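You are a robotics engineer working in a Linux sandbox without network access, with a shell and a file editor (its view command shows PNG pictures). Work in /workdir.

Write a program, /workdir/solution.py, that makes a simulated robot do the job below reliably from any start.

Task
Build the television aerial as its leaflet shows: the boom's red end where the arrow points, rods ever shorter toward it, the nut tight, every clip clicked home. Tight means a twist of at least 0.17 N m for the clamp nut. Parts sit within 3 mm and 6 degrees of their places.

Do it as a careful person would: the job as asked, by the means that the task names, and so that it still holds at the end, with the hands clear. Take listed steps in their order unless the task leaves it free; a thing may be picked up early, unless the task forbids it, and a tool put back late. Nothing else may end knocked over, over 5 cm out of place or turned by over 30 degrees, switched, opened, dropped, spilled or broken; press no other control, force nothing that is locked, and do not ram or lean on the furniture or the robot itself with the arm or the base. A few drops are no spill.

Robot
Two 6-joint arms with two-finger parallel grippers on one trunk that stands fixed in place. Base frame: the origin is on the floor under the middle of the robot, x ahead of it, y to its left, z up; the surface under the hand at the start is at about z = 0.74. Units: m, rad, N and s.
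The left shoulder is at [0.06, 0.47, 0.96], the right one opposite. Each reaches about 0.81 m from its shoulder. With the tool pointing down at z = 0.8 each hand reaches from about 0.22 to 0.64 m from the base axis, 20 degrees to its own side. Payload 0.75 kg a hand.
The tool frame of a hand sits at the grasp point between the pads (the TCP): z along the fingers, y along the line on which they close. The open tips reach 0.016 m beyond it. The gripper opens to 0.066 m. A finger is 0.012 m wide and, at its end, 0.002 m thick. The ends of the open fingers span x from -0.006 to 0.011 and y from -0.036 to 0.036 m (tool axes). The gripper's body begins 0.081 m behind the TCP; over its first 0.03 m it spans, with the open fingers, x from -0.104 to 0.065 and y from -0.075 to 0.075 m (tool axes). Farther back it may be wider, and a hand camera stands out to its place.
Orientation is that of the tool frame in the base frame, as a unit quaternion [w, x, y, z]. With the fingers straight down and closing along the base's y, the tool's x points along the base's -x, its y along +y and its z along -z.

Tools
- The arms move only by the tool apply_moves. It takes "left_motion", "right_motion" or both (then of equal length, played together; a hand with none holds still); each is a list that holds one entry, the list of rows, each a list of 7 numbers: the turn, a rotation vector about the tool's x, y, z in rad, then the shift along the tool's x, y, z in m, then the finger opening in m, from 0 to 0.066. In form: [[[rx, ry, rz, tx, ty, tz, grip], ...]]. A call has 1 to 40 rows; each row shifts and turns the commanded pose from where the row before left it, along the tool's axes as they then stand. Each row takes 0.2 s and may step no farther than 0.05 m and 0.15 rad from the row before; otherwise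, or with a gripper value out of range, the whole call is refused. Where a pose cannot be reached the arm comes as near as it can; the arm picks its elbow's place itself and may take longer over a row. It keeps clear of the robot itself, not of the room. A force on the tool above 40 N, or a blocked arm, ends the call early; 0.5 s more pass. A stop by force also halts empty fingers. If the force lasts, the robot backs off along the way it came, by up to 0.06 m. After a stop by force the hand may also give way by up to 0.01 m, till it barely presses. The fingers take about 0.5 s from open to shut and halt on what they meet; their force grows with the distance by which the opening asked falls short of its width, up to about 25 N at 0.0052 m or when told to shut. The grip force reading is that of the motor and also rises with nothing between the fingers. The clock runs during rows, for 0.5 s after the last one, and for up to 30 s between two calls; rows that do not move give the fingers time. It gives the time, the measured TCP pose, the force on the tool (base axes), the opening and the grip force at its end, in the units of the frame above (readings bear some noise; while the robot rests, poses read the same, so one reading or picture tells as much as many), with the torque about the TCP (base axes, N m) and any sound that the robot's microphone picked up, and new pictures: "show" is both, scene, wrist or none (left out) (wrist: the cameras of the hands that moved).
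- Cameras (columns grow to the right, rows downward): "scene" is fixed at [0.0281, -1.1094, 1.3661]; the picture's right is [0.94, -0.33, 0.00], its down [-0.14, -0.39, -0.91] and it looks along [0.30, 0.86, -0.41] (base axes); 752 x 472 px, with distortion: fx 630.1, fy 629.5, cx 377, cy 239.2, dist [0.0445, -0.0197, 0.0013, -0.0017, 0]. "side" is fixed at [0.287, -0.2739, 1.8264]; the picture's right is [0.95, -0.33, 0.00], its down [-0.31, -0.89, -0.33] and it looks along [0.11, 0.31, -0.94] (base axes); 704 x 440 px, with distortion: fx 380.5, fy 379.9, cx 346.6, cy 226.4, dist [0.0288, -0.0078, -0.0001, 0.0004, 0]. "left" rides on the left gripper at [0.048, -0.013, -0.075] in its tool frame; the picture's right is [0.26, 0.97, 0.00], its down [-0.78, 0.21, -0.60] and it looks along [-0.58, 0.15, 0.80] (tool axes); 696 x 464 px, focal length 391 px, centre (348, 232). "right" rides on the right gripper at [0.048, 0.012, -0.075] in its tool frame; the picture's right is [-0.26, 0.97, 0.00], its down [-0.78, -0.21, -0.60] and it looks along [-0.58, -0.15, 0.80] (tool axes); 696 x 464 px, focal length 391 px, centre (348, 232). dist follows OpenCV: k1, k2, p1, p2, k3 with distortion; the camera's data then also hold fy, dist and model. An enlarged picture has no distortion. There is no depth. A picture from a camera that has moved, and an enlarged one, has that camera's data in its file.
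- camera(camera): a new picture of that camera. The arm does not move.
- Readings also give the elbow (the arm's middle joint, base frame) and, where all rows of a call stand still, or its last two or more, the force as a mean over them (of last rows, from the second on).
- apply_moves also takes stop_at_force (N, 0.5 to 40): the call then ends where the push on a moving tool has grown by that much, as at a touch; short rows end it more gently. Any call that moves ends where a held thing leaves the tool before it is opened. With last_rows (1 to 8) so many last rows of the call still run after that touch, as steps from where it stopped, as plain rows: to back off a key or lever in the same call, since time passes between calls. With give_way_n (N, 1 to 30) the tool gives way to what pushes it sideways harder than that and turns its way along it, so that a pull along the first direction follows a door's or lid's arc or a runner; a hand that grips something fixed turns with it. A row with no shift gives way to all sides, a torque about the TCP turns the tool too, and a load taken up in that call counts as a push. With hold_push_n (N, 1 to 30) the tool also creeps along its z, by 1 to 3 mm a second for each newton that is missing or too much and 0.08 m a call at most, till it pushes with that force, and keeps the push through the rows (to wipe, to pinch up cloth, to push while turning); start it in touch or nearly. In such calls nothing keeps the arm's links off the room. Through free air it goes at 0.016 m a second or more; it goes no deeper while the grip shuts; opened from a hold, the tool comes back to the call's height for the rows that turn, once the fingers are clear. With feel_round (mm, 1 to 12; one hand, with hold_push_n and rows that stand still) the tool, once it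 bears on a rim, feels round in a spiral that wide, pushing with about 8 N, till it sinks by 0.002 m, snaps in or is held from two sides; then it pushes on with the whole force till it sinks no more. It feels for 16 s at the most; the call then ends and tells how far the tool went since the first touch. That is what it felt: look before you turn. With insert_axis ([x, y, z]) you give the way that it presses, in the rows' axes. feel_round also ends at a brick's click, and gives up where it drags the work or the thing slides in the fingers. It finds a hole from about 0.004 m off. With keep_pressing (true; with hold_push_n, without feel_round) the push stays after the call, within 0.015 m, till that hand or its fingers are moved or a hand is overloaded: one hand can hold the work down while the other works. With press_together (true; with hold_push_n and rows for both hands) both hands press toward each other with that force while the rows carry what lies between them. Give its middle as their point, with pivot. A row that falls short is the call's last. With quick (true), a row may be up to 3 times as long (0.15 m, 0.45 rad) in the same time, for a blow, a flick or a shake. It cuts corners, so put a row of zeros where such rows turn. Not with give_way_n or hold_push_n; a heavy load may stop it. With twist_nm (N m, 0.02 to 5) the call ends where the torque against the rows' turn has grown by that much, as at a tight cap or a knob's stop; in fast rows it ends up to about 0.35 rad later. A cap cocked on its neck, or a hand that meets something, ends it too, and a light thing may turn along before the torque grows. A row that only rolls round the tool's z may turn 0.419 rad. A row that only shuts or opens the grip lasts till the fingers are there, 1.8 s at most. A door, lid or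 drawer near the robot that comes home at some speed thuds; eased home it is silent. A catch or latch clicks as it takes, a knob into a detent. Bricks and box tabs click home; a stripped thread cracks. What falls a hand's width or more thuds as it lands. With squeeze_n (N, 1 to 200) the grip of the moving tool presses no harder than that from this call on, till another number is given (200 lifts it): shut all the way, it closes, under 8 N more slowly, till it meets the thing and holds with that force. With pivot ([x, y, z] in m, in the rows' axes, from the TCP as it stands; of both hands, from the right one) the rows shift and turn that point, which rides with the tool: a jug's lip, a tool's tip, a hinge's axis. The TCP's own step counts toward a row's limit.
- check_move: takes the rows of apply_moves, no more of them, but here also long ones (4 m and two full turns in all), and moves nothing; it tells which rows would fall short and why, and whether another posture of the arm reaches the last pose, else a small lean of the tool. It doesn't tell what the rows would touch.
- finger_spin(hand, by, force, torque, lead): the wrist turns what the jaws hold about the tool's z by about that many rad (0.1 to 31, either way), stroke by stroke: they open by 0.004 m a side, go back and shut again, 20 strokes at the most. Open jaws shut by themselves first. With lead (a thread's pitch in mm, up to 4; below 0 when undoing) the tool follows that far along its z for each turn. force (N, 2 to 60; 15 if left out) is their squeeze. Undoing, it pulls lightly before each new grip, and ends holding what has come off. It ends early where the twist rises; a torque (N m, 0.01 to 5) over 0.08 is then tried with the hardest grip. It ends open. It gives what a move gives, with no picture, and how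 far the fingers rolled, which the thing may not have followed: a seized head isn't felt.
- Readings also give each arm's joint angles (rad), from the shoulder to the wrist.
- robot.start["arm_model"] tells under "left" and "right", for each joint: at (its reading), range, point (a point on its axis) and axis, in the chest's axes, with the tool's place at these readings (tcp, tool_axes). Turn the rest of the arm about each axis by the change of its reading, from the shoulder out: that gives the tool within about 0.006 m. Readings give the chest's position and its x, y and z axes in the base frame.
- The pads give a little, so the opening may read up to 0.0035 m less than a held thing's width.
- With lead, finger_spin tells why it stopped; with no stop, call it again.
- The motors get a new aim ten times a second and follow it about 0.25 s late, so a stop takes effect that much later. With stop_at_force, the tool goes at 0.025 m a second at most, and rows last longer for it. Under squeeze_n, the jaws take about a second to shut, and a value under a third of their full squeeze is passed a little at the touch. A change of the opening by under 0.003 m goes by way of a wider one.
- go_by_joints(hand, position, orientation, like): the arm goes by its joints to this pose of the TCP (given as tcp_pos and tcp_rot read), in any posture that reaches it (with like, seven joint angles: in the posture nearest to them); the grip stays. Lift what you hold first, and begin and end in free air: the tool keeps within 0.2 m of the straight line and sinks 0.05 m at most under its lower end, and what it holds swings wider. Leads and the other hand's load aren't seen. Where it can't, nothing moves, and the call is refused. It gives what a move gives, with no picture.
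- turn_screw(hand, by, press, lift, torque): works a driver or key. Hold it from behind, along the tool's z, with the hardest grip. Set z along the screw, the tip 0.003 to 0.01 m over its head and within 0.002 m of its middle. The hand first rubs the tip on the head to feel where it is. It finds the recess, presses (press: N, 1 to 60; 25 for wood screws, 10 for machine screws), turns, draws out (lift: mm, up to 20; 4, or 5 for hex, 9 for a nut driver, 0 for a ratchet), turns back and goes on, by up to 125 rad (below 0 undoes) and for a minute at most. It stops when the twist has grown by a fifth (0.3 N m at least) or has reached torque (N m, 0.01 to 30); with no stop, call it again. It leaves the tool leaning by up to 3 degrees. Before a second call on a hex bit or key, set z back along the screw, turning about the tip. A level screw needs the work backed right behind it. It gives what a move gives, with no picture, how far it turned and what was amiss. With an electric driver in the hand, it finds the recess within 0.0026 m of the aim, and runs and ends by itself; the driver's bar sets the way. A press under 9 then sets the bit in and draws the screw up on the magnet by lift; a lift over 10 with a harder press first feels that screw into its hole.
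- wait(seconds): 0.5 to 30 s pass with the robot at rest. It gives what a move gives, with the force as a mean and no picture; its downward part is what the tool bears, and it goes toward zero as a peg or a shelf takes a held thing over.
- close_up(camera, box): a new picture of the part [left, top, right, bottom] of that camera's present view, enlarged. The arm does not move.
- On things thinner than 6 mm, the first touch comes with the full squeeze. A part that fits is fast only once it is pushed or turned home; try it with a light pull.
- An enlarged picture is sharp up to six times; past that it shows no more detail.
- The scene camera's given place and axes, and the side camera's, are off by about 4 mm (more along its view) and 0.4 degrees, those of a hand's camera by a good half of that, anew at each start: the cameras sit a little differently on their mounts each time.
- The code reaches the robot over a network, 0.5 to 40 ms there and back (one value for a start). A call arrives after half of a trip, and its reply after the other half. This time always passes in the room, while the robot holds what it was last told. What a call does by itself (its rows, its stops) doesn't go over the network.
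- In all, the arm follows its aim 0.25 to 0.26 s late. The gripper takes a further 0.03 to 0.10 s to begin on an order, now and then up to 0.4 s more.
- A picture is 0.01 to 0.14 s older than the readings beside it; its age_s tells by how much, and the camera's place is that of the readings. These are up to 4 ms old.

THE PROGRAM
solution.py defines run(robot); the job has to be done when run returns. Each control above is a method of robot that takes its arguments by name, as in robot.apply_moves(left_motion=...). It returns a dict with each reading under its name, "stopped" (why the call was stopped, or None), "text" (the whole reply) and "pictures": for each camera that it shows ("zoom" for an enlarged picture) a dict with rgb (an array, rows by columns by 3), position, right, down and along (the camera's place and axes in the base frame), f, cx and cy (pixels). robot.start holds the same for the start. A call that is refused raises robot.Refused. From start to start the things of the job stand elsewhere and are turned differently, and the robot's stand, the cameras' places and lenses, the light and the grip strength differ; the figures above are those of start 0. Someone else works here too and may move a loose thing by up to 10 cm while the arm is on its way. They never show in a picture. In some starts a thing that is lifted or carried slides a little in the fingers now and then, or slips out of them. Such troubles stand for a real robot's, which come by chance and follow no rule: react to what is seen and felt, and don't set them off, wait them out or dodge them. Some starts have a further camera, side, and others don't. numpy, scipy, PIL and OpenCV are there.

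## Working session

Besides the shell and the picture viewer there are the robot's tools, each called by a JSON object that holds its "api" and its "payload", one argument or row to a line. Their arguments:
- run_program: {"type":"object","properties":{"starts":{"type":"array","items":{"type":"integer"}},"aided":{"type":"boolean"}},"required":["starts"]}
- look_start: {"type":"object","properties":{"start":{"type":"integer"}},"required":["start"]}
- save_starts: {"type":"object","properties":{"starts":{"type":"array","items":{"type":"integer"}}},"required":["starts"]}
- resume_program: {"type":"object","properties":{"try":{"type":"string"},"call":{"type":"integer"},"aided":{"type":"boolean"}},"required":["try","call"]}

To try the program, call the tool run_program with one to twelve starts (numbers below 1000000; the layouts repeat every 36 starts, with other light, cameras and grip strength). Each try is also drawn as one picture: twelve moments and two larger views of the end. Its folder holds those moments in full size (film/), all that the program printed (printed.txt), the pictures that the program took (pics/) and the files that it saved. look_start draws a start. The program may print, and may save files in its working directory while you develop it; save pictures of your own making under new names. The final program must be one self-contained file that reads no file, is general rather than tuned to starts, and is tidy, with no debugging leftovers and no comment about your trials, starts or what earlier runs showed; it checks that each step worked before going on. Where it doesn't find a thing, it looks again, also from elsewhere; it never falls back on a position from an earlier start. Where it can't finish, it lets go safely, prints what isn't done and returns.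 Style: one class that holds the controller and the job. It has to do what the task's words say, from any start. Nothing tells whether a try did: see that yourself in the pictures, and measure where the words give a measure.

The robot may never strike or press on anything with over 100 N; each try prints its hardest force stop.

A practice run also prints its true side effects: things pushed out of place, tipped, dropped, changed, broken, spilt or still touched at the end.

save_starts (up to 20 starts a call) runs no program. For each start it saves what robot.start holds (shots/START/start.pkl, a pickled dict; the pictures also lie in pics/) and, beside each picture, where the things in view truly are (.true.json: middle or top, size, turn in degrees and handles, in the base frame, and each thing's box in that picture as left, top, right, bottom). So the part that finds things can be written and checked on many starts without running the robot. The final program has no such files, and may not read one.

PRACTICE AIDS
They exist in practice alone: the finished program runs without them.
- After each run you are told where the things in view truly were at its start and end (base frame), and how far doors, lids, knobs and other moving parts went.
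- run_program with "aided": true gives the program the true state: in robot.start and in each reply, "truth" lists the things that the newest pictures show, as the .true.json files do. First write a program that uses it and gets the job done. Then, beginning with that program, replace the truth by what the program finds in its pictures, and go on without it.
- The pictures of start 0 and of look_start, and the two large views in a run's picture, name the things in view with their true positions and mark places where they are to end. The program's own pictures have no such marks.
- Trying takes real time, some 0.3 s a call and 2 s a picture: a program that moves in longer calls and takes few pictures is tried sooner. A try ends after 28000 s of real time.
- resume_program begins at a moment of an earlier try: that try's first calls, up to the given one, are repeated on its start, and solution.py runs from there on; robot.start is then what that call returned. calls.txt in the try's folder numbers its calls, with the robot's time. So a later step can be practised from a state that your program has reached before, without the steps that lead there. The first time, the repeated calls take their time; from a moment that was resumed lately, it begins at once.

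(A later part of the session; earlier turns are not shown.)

View /workdir/tmp/lr.png

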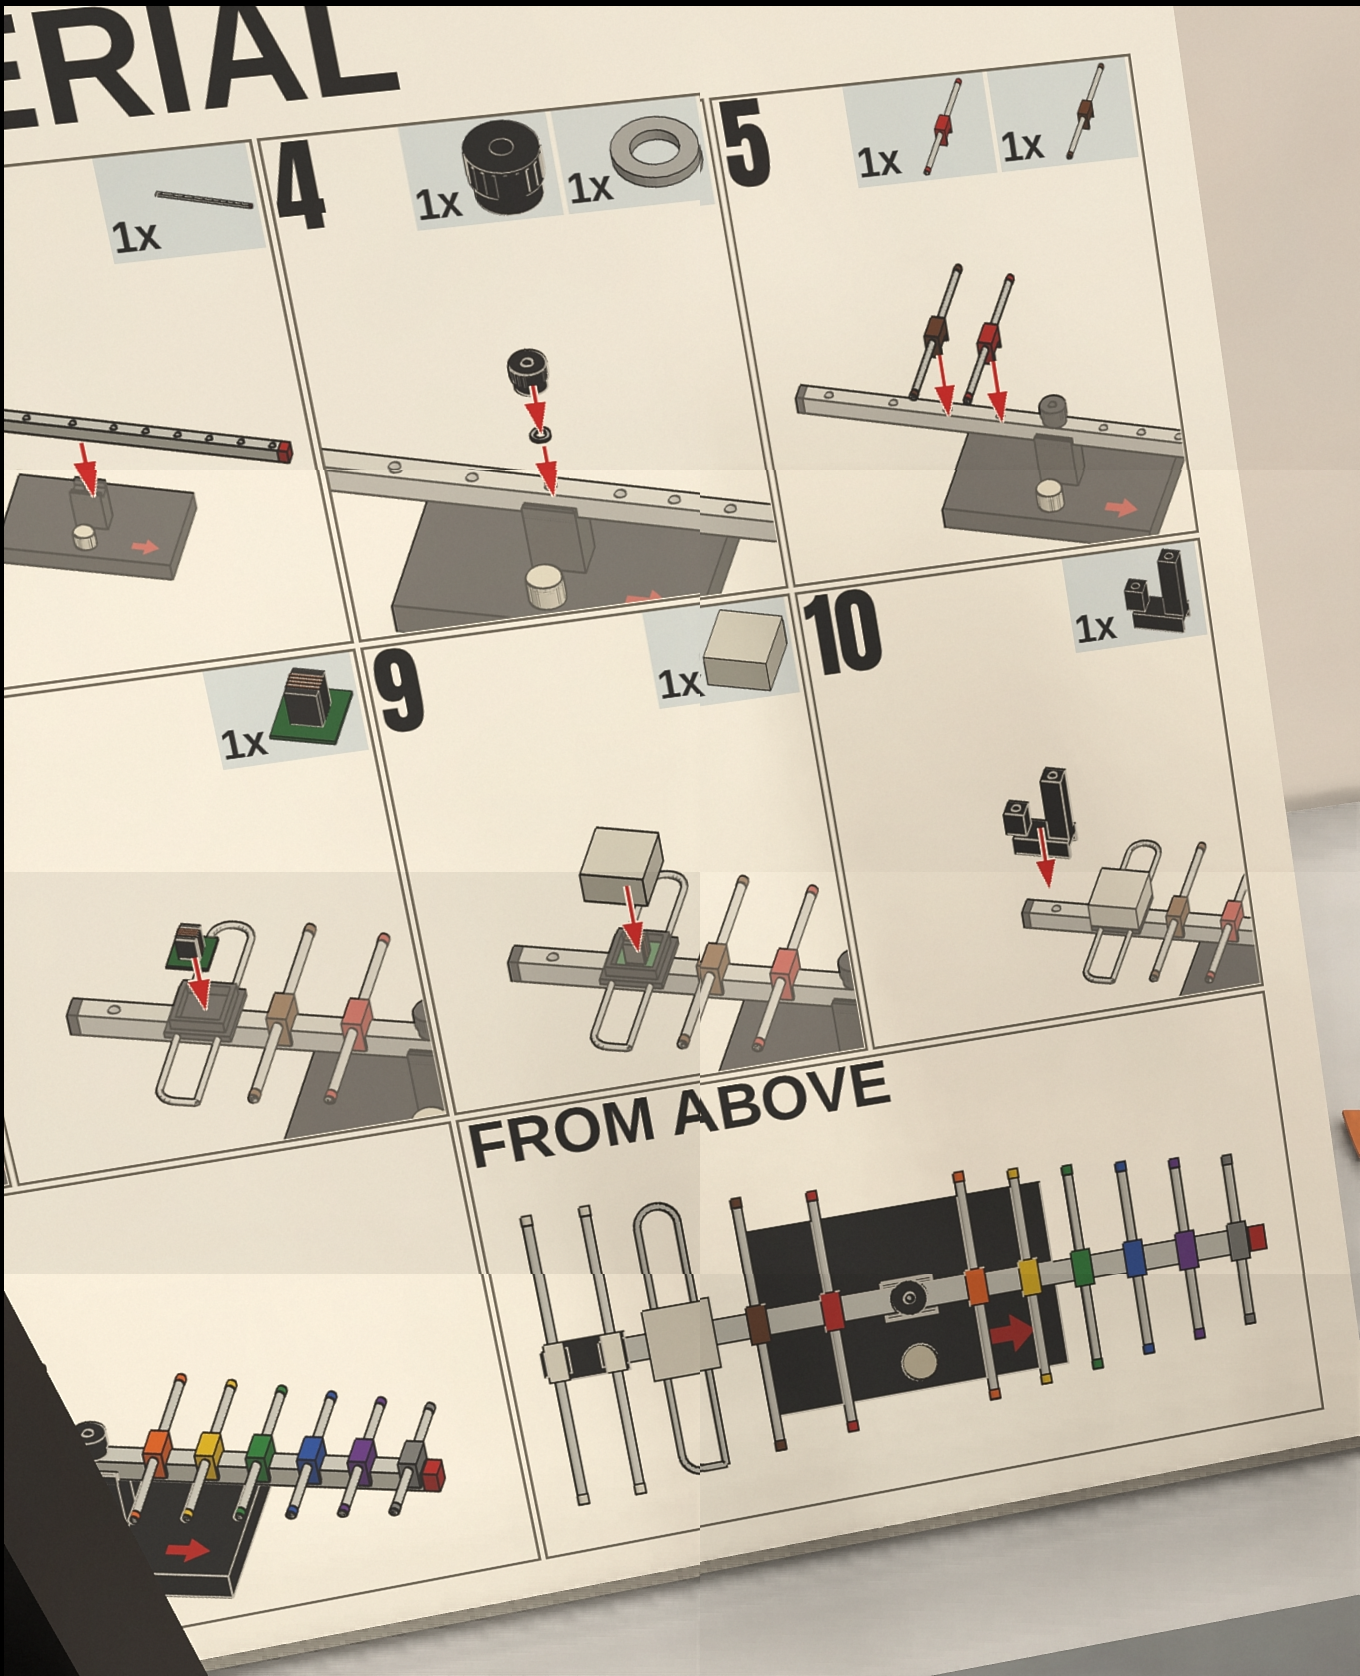

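View /workdir/tmp/ll.png

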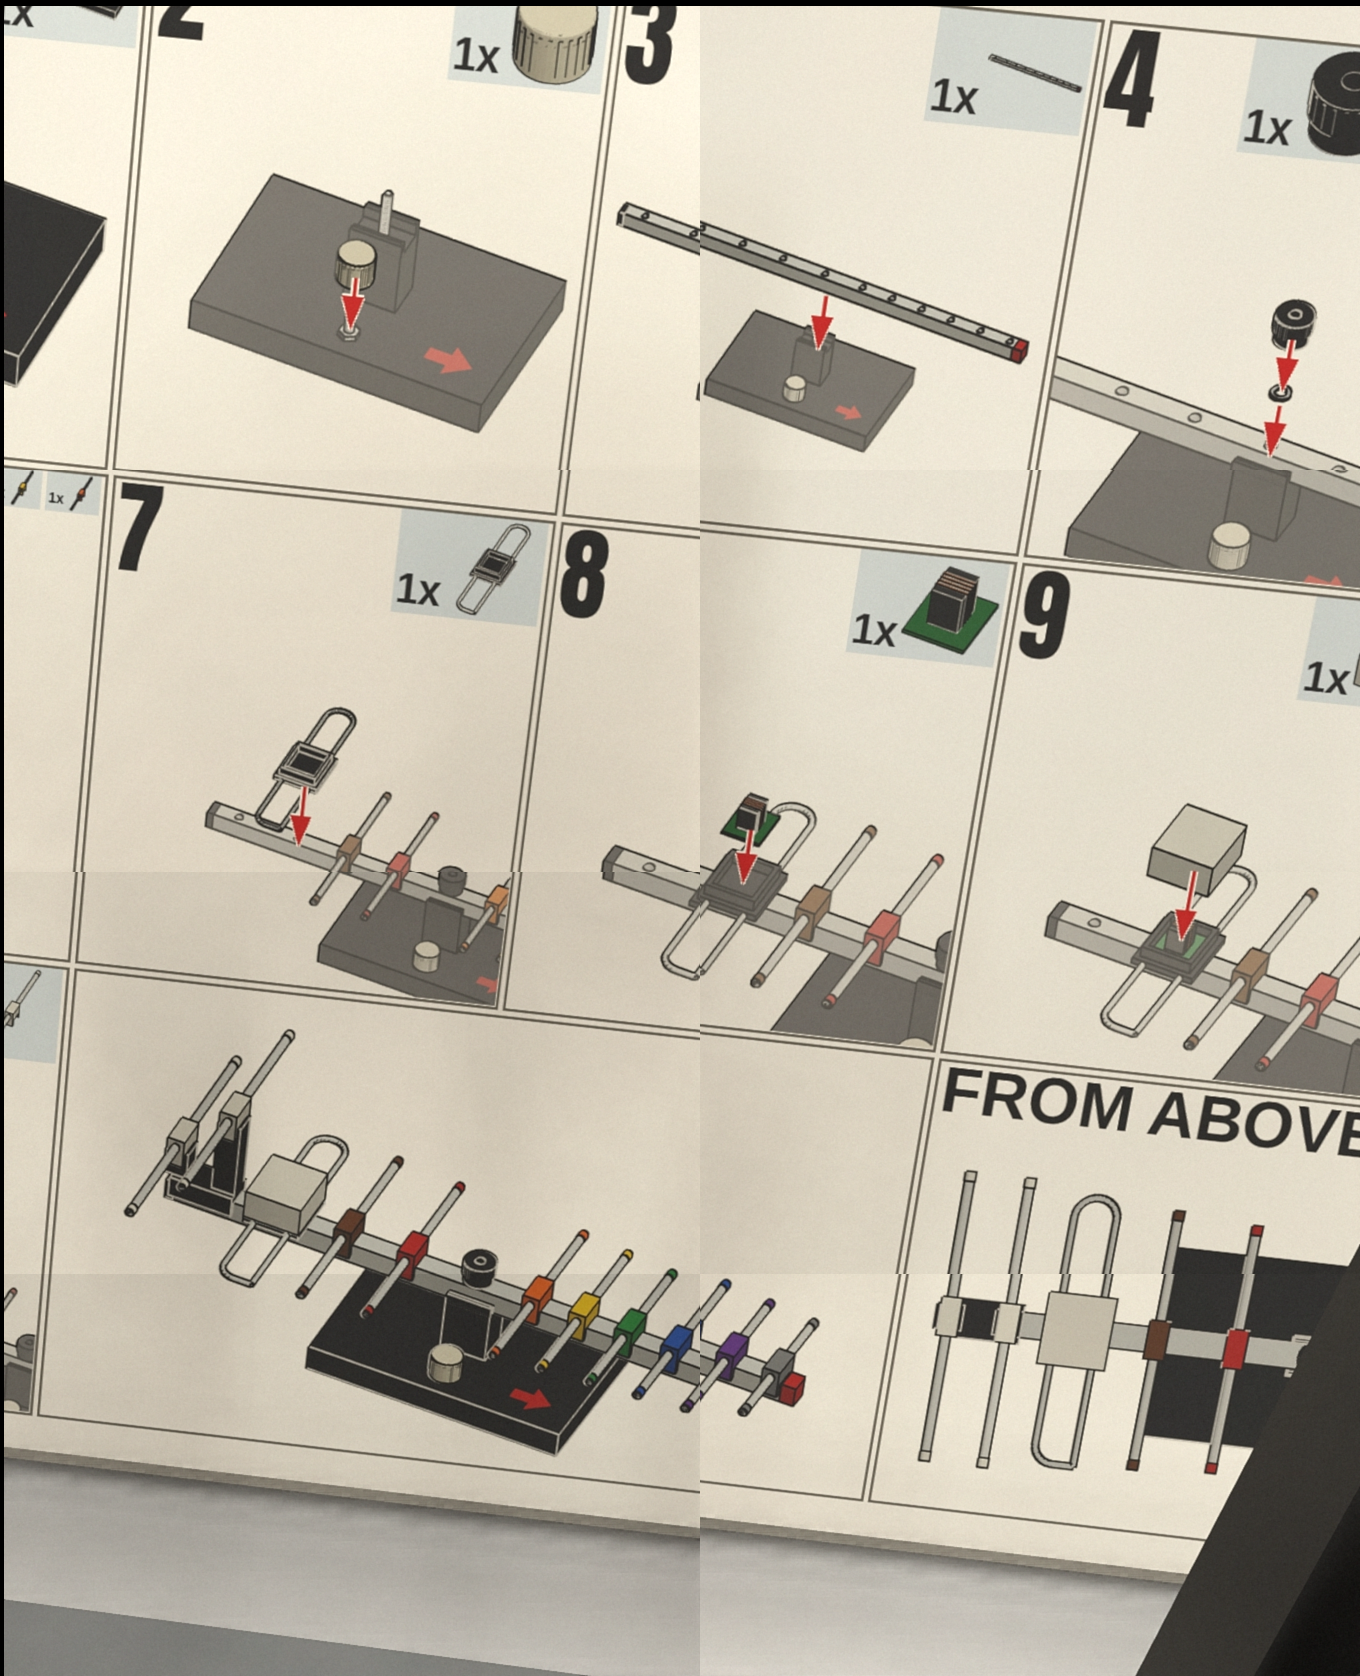

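```bash
cd /workdir
cat > camerr.py <<'EOF'
import pickle, json, numpy as np
from scipy.spatial.transform import Rotation as Rot
from scipy.optimize import least_squares
np.set_printoptions(precision=1,suppress=True,linewidth=200)
for s in range(20):
    st=pickle.load(open(f'shots/{s}/start.pkl','rb'))
    out=[]
    for cam in ['left','right']:
        p=st['pictures'][cam]; T=json.load(open(f'shots/{s}/pics/000_{cam}.true.json'))['things']
        H,W=p['rgb'].shape[:2]
        T=[t for t in T if t['box'][0]>1 and t['box'][1]>1 and t['box'][2]<W-2 and t['box'][3]<H-2 and t['name'] not in('aerial foot','reflector bracket') and t['tilt']==0]
        if len(T)<4: out.append(cam+' few'); continue
        R0=np.array([p['right'],p['down'],p['along']]).T
        def res(x):
            R=Rot.from_rotvec(x[:3]).as_matrix()@R0; c=p['position']+x[3:]; r=[]
            for t in T:
                P=np.array([[a,b,d] for a in(-.5,.5) for b in(-.5,.5) for d in(-.5,.5)])*t['size']@Rot.from_euler('z',t['yaw'],degrees=True).as_matrix().T+t['centre']
                Q=(P-c)@R; uv=Q[:,:2]/Q[:,2:]*p['f']+[p['cx'],p['cy']]
                r+=list(np.r_[uv.min(0),uv.max(0)]-t['box'])
            return np.array(r)
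        o=least_squares(res,np.zeros(6),loss='soft_l1')
        out.append(f"{cam} n{len(T)} rot{np.degrees(o.x[:3])} t{o.x[3:]*1000} rms{np.sqrt(np.mean(o.fun**2)):.1f} f{p['f']} {W}x{H} {'dist' in p}")
    print(s,*out)
EOF
python3 camerr.py; python3 -c "
import cv2,scipy,numpy;print(cv2.__version__,scipy.__version__,numpy.__version__)
import pkgutil;print([m.name for m in pkgutil.iter_modules() if 'site-packages' in str(m.module_finder)])"; which gcc g++ cc; lscpu | head -20
```

```text
4.12.0 1.16.1 2.3.5
['OpenGL', 'PIL', 'absl', 'etils', 'fsspec', 'glfw', 'importlib_resources', 'mujoco', 'numpy', 'scipy', 'typing_extensions', 'zipp']Traceback (most recent call last):
  File "/workdir/camerr.py", line 11, in <module>
    T=[t for t in T if t['box'][0]>1 and t['box'][1]>1 and t['box'][2]<W-2 and t['box'][3]<H-2 and t['name'] not in('aerial foot','reflector bracket') and t['tilt']==0]
                       ~^^^^^^^
KeyError: 'box'
which: no gcc in (/usr/local/sbin:/usr/local/bin:/usr/sbin:/usr/bin:/sbin:/bin)
which: no g++ in (/usr/local/sbin:/usr/local/bin:/usr/sbin:/usr/bin:/sbin:/bin)
which: no cc in (/usr/local/sbin:/usr/local/bin:/usr/sbin:/usr/bin:/sbin:/bin)
bash: lscpu: command not found
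```

```bash
cd /workdir; sed -i "s/T=\[t for t in T if t\['box'\]\[0\]/T=[t for t in T if 'box' in t and t['box'][0]/" camerr.py; python3 camerr.py
```

```text
0 left n7 rot[ 0.6 -0.9 -2.9] t[ -6.8 -13.    0.6] rms8.4 f391.3 696x464 False right few
1 left few right few
2 left n7 rot[ 6.7 -2.2  0.4] t[ -3.7 -40.2 -21.9] rms4.6 f391.3 696x464 False right n5 rot[ 2.6 -3.2 -3. ] t[-39.5  10.7  -3.1] rms5.9 f391.3 696x464 False
3 left n8 rot[ 4.1 -0.9 -0.2] t[-19.  -46.3 -15.8] rms8.2 f391.3 696x464 False right n4 rot[-8.5 -7.8 -5.4] t[-29.1  71.  -53.5] rms6.0 f391.3 696x464 False
4 left n6 rot[-2.6  5.4 -0.4] t[11.  18.9 35.2] rms14.3 f391.3 696x464 False right n4 rot[-9.1 -3.   1.7] t[14.6 31.  -4.5] rms6.8 f391.3 696x464 False
5 left n7 rot[7.3 2.5 9.7] t[ 16.4 -52.7 -14.7] rms18.0 f391.3 696x464 False right n4 rot[-3.8 -2.8  0.1] t[-13.3  25.1  -3.4] rms4.0 f391.3 696x464 False
6 left n5 rot[ 1.6  0.8 -3.1] t[-13.7 -13.9   4.5] rms4.2 f391.3 696x464 False right few
7 left n6 rot[4.7 3.1 2.7] t[ 12.8 -36.7  -8.7] rms13.6 f391.3 696x464 False right n5 rot[-8.9 -0.4 -0. ] t[  4.9  51.2 -11.7] rms7.6 f391.3 696x464 False
8 left n7 rot[-1.9  3.3  2.8] t[-5.  -7.5  5.3] rms3.7 f391.3 696x464 False right few
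9 left n8 rot[ 4.4 -4.9 -2.4] t[-22.3 -56.5 -33. ] rms14.3 f391.3 696x464 False right n6 rot[-2.6 -3.4  0.4] t[-32.5  12.3  -4.7] rms19.8 f391.3 696x464 False
10 left n7 rot[ 4.7 -0.2 -2.5] t[ -5.2 -39.8 -18.9] rms4.4 f391.3 696x464 False right n5 rot[-10.3 -15.4  -0.2] t[-58.5  63.9 -57.2] rms27.0 f391.3 696x464 False
11 left n7 rot[0.  1.7 1.3] t[ -1.3 -24.5  -4.5] rms4.5 f391.3 696x464 False right n5 rot[-7.1 -8.9  1.2] t[-42.2  36.2 -36.4] rms22.8 f391.3 696x464 False
12 left n7 rot[ 3.4  0.3 -1.1] t[ -4.1 -15.5  -6. ] rms4.6 f391.3 696x464 False right few
13 left n6 rot[ 6.  -1.2 -2.6] t[-12.6 -31.9  -5.4] rms13.0 f391.3 696x464 False right few
14 left n7 rot[-1.4  2.4  0. ] t[-2.7 -6.9  1.9] rms14.5 f391.3 696x464 False right n6 rot[-4.4 -2.6  0.6] t[ -6.5  24.6 -10.8] rms6.7 f391.3 696x464 False
15 left n9 rot[ 2.5 -2.2 -1.2] t[ -5.  -30.8  -0.5] rms10.9 f391.3 696x464 False right n6 rot[0.9 1.2 0.6] t[-10.1   6.7  -0.3] rms5.2 f391.3 696x464 False
16 left n7 rot[-0.2  0.1 -3.3] t[-2.6 -4.8  3. ] rms16.3 f391.3 696x464 False right n6 rot[ 0.9 -1.2 -0.7] t[-13.7  -8.1   8.7] rms4.1 f391.3 696x464 False
17 left n7 rot[ 0.9  0.8 -0.2] t[ -0.7 -26.   -0.6] rms5.5 f391.3 696x464 False right n6 rot[-8.7 -3.8 -2.2] t[-13.5  51.5 -28.1] rms7.5 f391.3 696x464 False
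18 left n8 rot[ 2.8 -3.9  0.6] t[-11.2  -4.1  -5.4] rms19.5 f391.3 696x464 False right few
19 left n7 rot[ 8.9 -0.4  1.9] t[  3.5 -57.9 -22.6] rms8.1 f391.3 696x464 False right n6 rot[-0.3  0.9 -1.5] t[-5.4  4.2  3. ] rms6.9 f391.3 696x464 False
```

```bash
cd /workdir; cat > kin.py <<'EOF'
import numpy as np
from scipy.spatial.transform import Rotation as Rot
def q2R(q): return Rot.from_quat([q[1],q[2],q[3],q[0]]).as_matrix()
DOWN=np.diag([-1.,1,-1])
def Rx(a): c,s=np.cos(a),np.sin(a); return np.array([[1,0,0],[0,c,-s],[0,s,c]])
def Ry(a): c,s=np.cos(a),np.sin(a); return np.array([[c,0,s],[0,1,0],[-s,0,c]])
def Rz(a): c,s=np.cos(a),np.sin(a); return np.array([[c,-s,0],[s,c,0],[0,0,1]])
def rv(R): return Rot.from_matrix(R).as_rotvec()
def Rv(v): return Rot.from_rotvec(v).as_matrix()
L1=np.hypot(.06,.3); A1=np.arctan2(.06,.3); L2=.3; L3=.1997
SH={'left':np.array([.06,.47,.96]),'right':np.array([.06,-.47,.96])}
SG={'left':np.array([-1,1,1,-1,1,-1.]),'right':np.ones(6)}
def fk(h,q):
    "q: 6 joints in right-arm sign convention"
    R=Rz(q[0])@Ry(q[1]); p=SH[h]+R@[.06,0,.3]
    R=R@Ry(q[2]); p=p+R@[0,0,L2]
    R=R@Rz(q[3])@Ry(q[4])@Rz(q[5]); return p+R@[0,0,L3],R
def ik(h,p,R):
    w=p-R[:,2]*L3-SH[h]; az=np.arctan2(w[1],w[0]); r=np.hypot(w[0],w[1]); d=np.linalg.norm(w)
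    c=np.clip((d*d-L1*L1-L2*L2)/(2*L1*L2),-1,1); e=np.arccos(c)
    q1=np.arctan2(r,w[2])-np.arctan2(L2*np.sin(e),L1+L2*np.cos(e))-A1; q2=e+A1
    M=(Rz(az)@Ry(q1+q2)).T@R
    return np.array([az,q1,q2,np.arctan2(M[1,2],M[0,2]),np.arccos(np.clip(M[2,2],-1,1)),np.arctan2(M[2,1],-M[2,0])])
def joints(h,r): return np.delete(np.array(r[h+'_joint angles']),2)*SG[h]
def rows(p0,R0,p1,R1,g,step=0.03,rstep=0.12,n=1):
    v=rv(R0.T@R1)
    n=int(max(n,np.ceil(np.linalg.norm(p1-p0)/step),np.ceil(np.linalg.norm(v)/rstep)))
    out=[];R=R0
    for i in range(n):
        out.append([float(x) for x in list(v/n)+list(R.T@(p1-p0)/n)+[g]])
        R=R@Rv(v/n)
    return out
if __name__=='__main__':
    import pickle
    for s in range(4):
        st=pickle.load(open(f'shots/{s}/start.pkl','rb'))
        for h in SH:
            q=np.delete(st['arm_model'][h]['at'],2)*SG[h]; p,R=fk(h,q)
            print(np.round(p-st[h+'_tcp_pos'],4),np.round(rv(R@q2R(st[h+'_tcp_rot']).T),4),np.round(ik(h,np.array(st[h+'_tcp_pos']),q2R(st[h+'_tcp_rot']))-q,4))
EOF
python3 kin.py
cat > solution.py <<'EOF'
import sys,time,os,pickle
sys.path.insert(0,'/workdir')
from kin import *
np.set_printoptions(precision=1,suppress=True,linewidth=200)
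def run(robot):
    r=robot.start; h='right'
    print(os.getcwd())
    p=np.array(r['right_tcp_pos']);R=q2R(r['right_tcp_rot'])
    log=[]
    def go(p1,R1,**k):
        nonlocal r,p,R
        t=time.time()
        r=robot.apply_moves(right_motion=[rows(p,R,np.array(p1),R1,0.066)],**k)
        p,R=np.array(p1),R1
        pm=np.array(r['right_tcp_pos']);Rm=q2R(r['right_tcp_rot'])
        print(r['time_s'],'%.2f'%(time.time()-t),p*1000,'e',(pm-p)*1000,np.degrees(rv(Rm@R.T)),'dq',(ik(h,pm,Rm)-ik(h,p,R))*1000,'F',r['right_ft_force'])
    go([.45,-.25,.85],DOWN)
    for ax in (2,0,1):
        for d in [0,0]+[1]*8+[-1]*12+[2]*4:
            go(p+np.eye(3)[ax]*d*.001,DOWN)
        print()
    for ax in (0,1,2):
        for d in [1]*4+[-1]*6+[1]*2:
            go(p,Rv(np.eye(3)[ax]*d*.01)@R)
        print()
    t=time.time(); robot.camera(camera='right'); print(time.time()-t)
    t=time.time(); robot.camera(camera='right'); print(time.time()-t)
    t=time.time(); robot.close_up(camera='right',box=[200,100,400,233]); print(time.time()-t)
    t=time.time(); robot.camera(camera='scene'); print(time.time()-t)
EOF
```

```text
[ 0.0003 -0.0003 -0.0002] [ 0.0003  0.002  -0.0014] [-0.0004 -0.0027  0.003   0.0011 -0.0021 -0.0017]
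[ 0.0002  0.0002 -0.    ] [0.0002 0.0011 0.001 ] [ 0.0005 -0.0015  0.0023 -0.001  -0.0013  0.0015]
[ 0.0003 -0.0002 -0.0002] [ 0.0016  0.0002 -0.0004] [ 0.0007 -0.0019  0.0018 -0.0014 -0.0008  0.0004]
[0.0002 0.0003 0.    ] [0.0002 0.0022 0.001 ] [ 0.0008 -0.0026  0.0047 -0.0019 -0.0031  0.0019]
[ 0.0002 -0.0002 -0.    ] [-0.0004  0.0018 -0.0005] [-0.0008 -0.0017  0.0023  0.0016 -0.0015 -0.0012]
[ 0.0003  0.0004 -0.0001] [0.0002 0.0015 0.001 ] [ 0.0005 -0.0025  0.0036 -0.0013 -0.0019  0.0016]
[ 0.0001 -0.0003 -0.    ] [-0.0002  0.0005 -0.0011] [-0.0001 -0.0014  0.002   0.0005 -0.0006 -0.0012]
[0.0003 0.0004 0.    ] [-0.0004  0.0022  0.0007] [ 0.     -0.0029  0.0043 -0.0009 -0.0034  0.0008]
```

{"api": "run_program", "payload": {
  "starts": [0]
}}

```text
start 0: the program ran to its end; ended at 84 s after 119 calls; force stops 0; side effects: none; picture: runs/005_start0/film.png
truly, at the start (base frame, m): aerial foot middle [0.565, 0.042, 0.784], turned 86.0 degrees; aerial boom middle [0.315, 0.055, 0.763], turned -88.0 degrees; washer middle [0.335, -0.278, 0.757], turned -90.0 degrees; balun board middle [0.313, -0.242, 0.756], turned -56.0 degrees; clamp nut middle [0.491, -0.288, 0.756], turned 9.0 degrees; gain knob middle [0.298, -0.356, 0.756], turned 52.0 degrees; brown director middle [0.512, 0.383, 0.758], turned 14.0 degrees; red director middle [0.377, 0.239, 0.75], turned 0.0 degrees; orange director middle [0.712, 0.349, 0.75], turned 117.0 degrees; yellow director middle [0.336, 0.475, 0.758], turned 174.0 degrees; green director middle [0.454, 0.423, 0.758], turned 10.0 degrees; blue director middle [0.676, 0.458, 0.75], turned 78.0 degrees; purple director middle [0.378, 0.398, 0.758], turned 0.0 degrees; grey director middle [0.585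, 0.237, 0.75], turned -8.0 degrees; folded dipole middle [0.581, -0.12, 0.75], turned 85.0 degrees; dipole cover middle [0.368, -0.367, 0.758], turned -60.0 degrees
truly, at the end (base frame, m): aerial foot middle [0.565, 0.042, 0.784], turned 86.0 degrees; aerial boom middle [0.315, 0.055, 0.763], turned -88.0 degrees; washer middle [0.335, -0.278, 0.757], turned -90.0 degrees; balun board middle [0.313, -0.242, 0.756], turned -56.0 degrees; clamp nut middle [0.491, -0.288, 0.756], turned 9.0 degrees; gain knob middle [0.298, -0.356, 0.756], turned 52.0 degrees; brown director middle [0.512, 0.383, 0.758], turned 14.0 degrees; red director middle [0.377, 0.239, 0.75], turned 0.0 degrees; orange director middle [0.712, 0.349, 0.75], turned 117.0 degrees; yellow director middle [0.336, 0.475, 0.758], turned 174.0 degrees; green director middle [0.454, 0.423, 0.758], turned 10.0 degrees; blue director middle [0.676, 0.458, 0.75], turned 78.0 degrees; purple director middle [0.378, 0.398, 0.758], turned 0.0 degrees; grey director middle [0.585, 0.237, 0.75], turned -8.0 degrees; folded dipole middle [0.581, -0.12, 0.75], turned 85.0 degrees; dipole cover middle [0.368, -0.367, 0.758], turned -60.0 degrees
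]
70.4 0.83 [ 454. -246.  854.] e [-0.1  2.5  3. ] [0.8 0.2 0.3] dq [ -1.3  -3.2  -5.6  15.7   5.7 -14.3] F [2.2, 2.8, 2.6]
71.1 0.83 [ 454. -246.  854.] e [1.  1.5 0.8] [0.8 0.2 0.3] dq [ -4.4   1.6  -5.6  15.8   1.  -17.8] F [6.1, 3.2, 2.4]
71.8 1.67 [ 454. -246.  854.] e [-0.2  0.7 -1.8] [0.5 0.7 0.2] dq [ -4.1   7.3  -5.6  14.5   5.  -14.9] F [8.4, 4.1, 0.7]
72.5 0.74 [ 454. -246.  854.] e [ 0.3  0.4 -2.3] [0.3 0.9 0.2] dq [ -5.3  11.5 -11.   14.8  10.6 -16.4] F [8.4, 4.3, 1.4]
73.2 0.72 [ 454. -246.  854.] e [-0.7 -0.4 -5.9] [0.1 1.  0.2] dq [ -4.7  15.7  -4.7  12.2   3.6 -14.7] F [10.9, 4.9, -1.7]
74.0 0.72 [ 454. -246.  854.] e [-1.2  0.  -7.6] [0.1 1.5 0.2] dq [ -5.1  21.8  -8.8  17.    8.5 -17.6] F [11.8, 5.8, -2.5]
74.7 0.70 [ 454. -246.  854.] e [-2.8  0.  -8.6] [0.1 1.  0.1] dq [-1.6 15.6  6.  12.3 -6.9 -9.8] F [0.6, 0.5, -4.7]
75.4 0.73 [ 454. -246.  854.] e [-4.1  0.1 -7.3] [-0.   1.   0.1] dq [ 0.8 10.9  9.2 10.2 -4.4 -6.3] F [-4.6, -1.2, -3.9]

76.1 0.75 [ 454. -246.  854.] e [-3.2  0.3 -6.8] [-0.   0.9 -0.2] dq [ 0.6 11.6  6.1  9.  -3.7  0.1] F [-3.7, -2.7, -4.3]
76.8 0.78 [ 454. -246.  854.] e [-3.   1.  -5.3] [0.1 1.  0.1] dq [ 0.6 11.1  1.2 12.   2.5 -7.3] F [-6.2, -3.4, -3.6]
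77.5 1.64 [ 454. -246.  854.] e [-2.8  0.9 -5.1] [ 0.1  1.  -0.3] dq [ 0.2 11.1  0.3 11.9  3.4  0.3] F [4.3, 2.7, -1.8]
78.3 0.70 [ 454. -246.  854.] e [-2.7  0.8 -5. ] [ 0.1  1.  -0.1] dq [-0.1 11.1 -0.  11.8  3.8 -3.8] F [3.8, 2.4, -2.1]
79.0 0.68 [ 454. -246.  854.] e [-2.6  0.8 -5. ] [-0.   0.9  0.1] dq [ 1.  10.9  0.4  8.8  2.8 -5.3] F [5.2, 2.1, -1.3]
79.7 0.72 [ 454. -246.  854.] e [-2.5  0.8 -4.9] [-0.   0.9  0.2] dq [ 0.8 10.9 -0.1  8.8  3.2 -7.5] F [4.7, 2.7, -1.1]
80.4 0.69 [ 454. -246.  854.] e [-2.6  1.1 -4.8] [0.1 0.9 0.7] dq [  0.8  10.4   0.4  10.9   2.2 -16.5] F [-2.6, -1.1, -2.6]
81.1 0.74 [ 454. -246.  854.] e [-2.6  0.7 -4.7] [0.1 0.9 0.5] dq [ -0.    9.6   1.4  11.    2.  -13.4] F [5.4, 2.6, -1.4]
81.8 0.76 [ 454. -246.  854.] e [-2.6  1.  -4.6] [0.2 0.9 0.3] dq [ -0.3   9.3   1.6  13.    1.1 -12.6] F [-2.4, 0.2, -3.0]
82.5 0.83 [ 454. -246.  854.] e [-1.9  1.1 -4.5] [0.2 0.8 0.1] dq [-0.4 10.   0.  12.   0.2 -8.3] F [5.7, 2.8, 0.4]
83.3 1.75 [ 454. -246.  854.] e [-2.   1.4 -4.4] [0.3 0.8 0. ] dq [-0.5  9.4  0.6 13.9 -0.8 -7.3] F [-1.5, -0.4, -2.3]
84.1 0.92 [ 454. -246.  854.] e [-1.6  0.8 -4.3] [ 0.2  0.7 -0.1] dq [-0.9  9.   0.9 10.8 -1.4 -4.1] F [-0.4, 0.0, -1.5]

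1.7169997692108154
0.9374585151672363
0.948065996170044
1.3349058628082275
```

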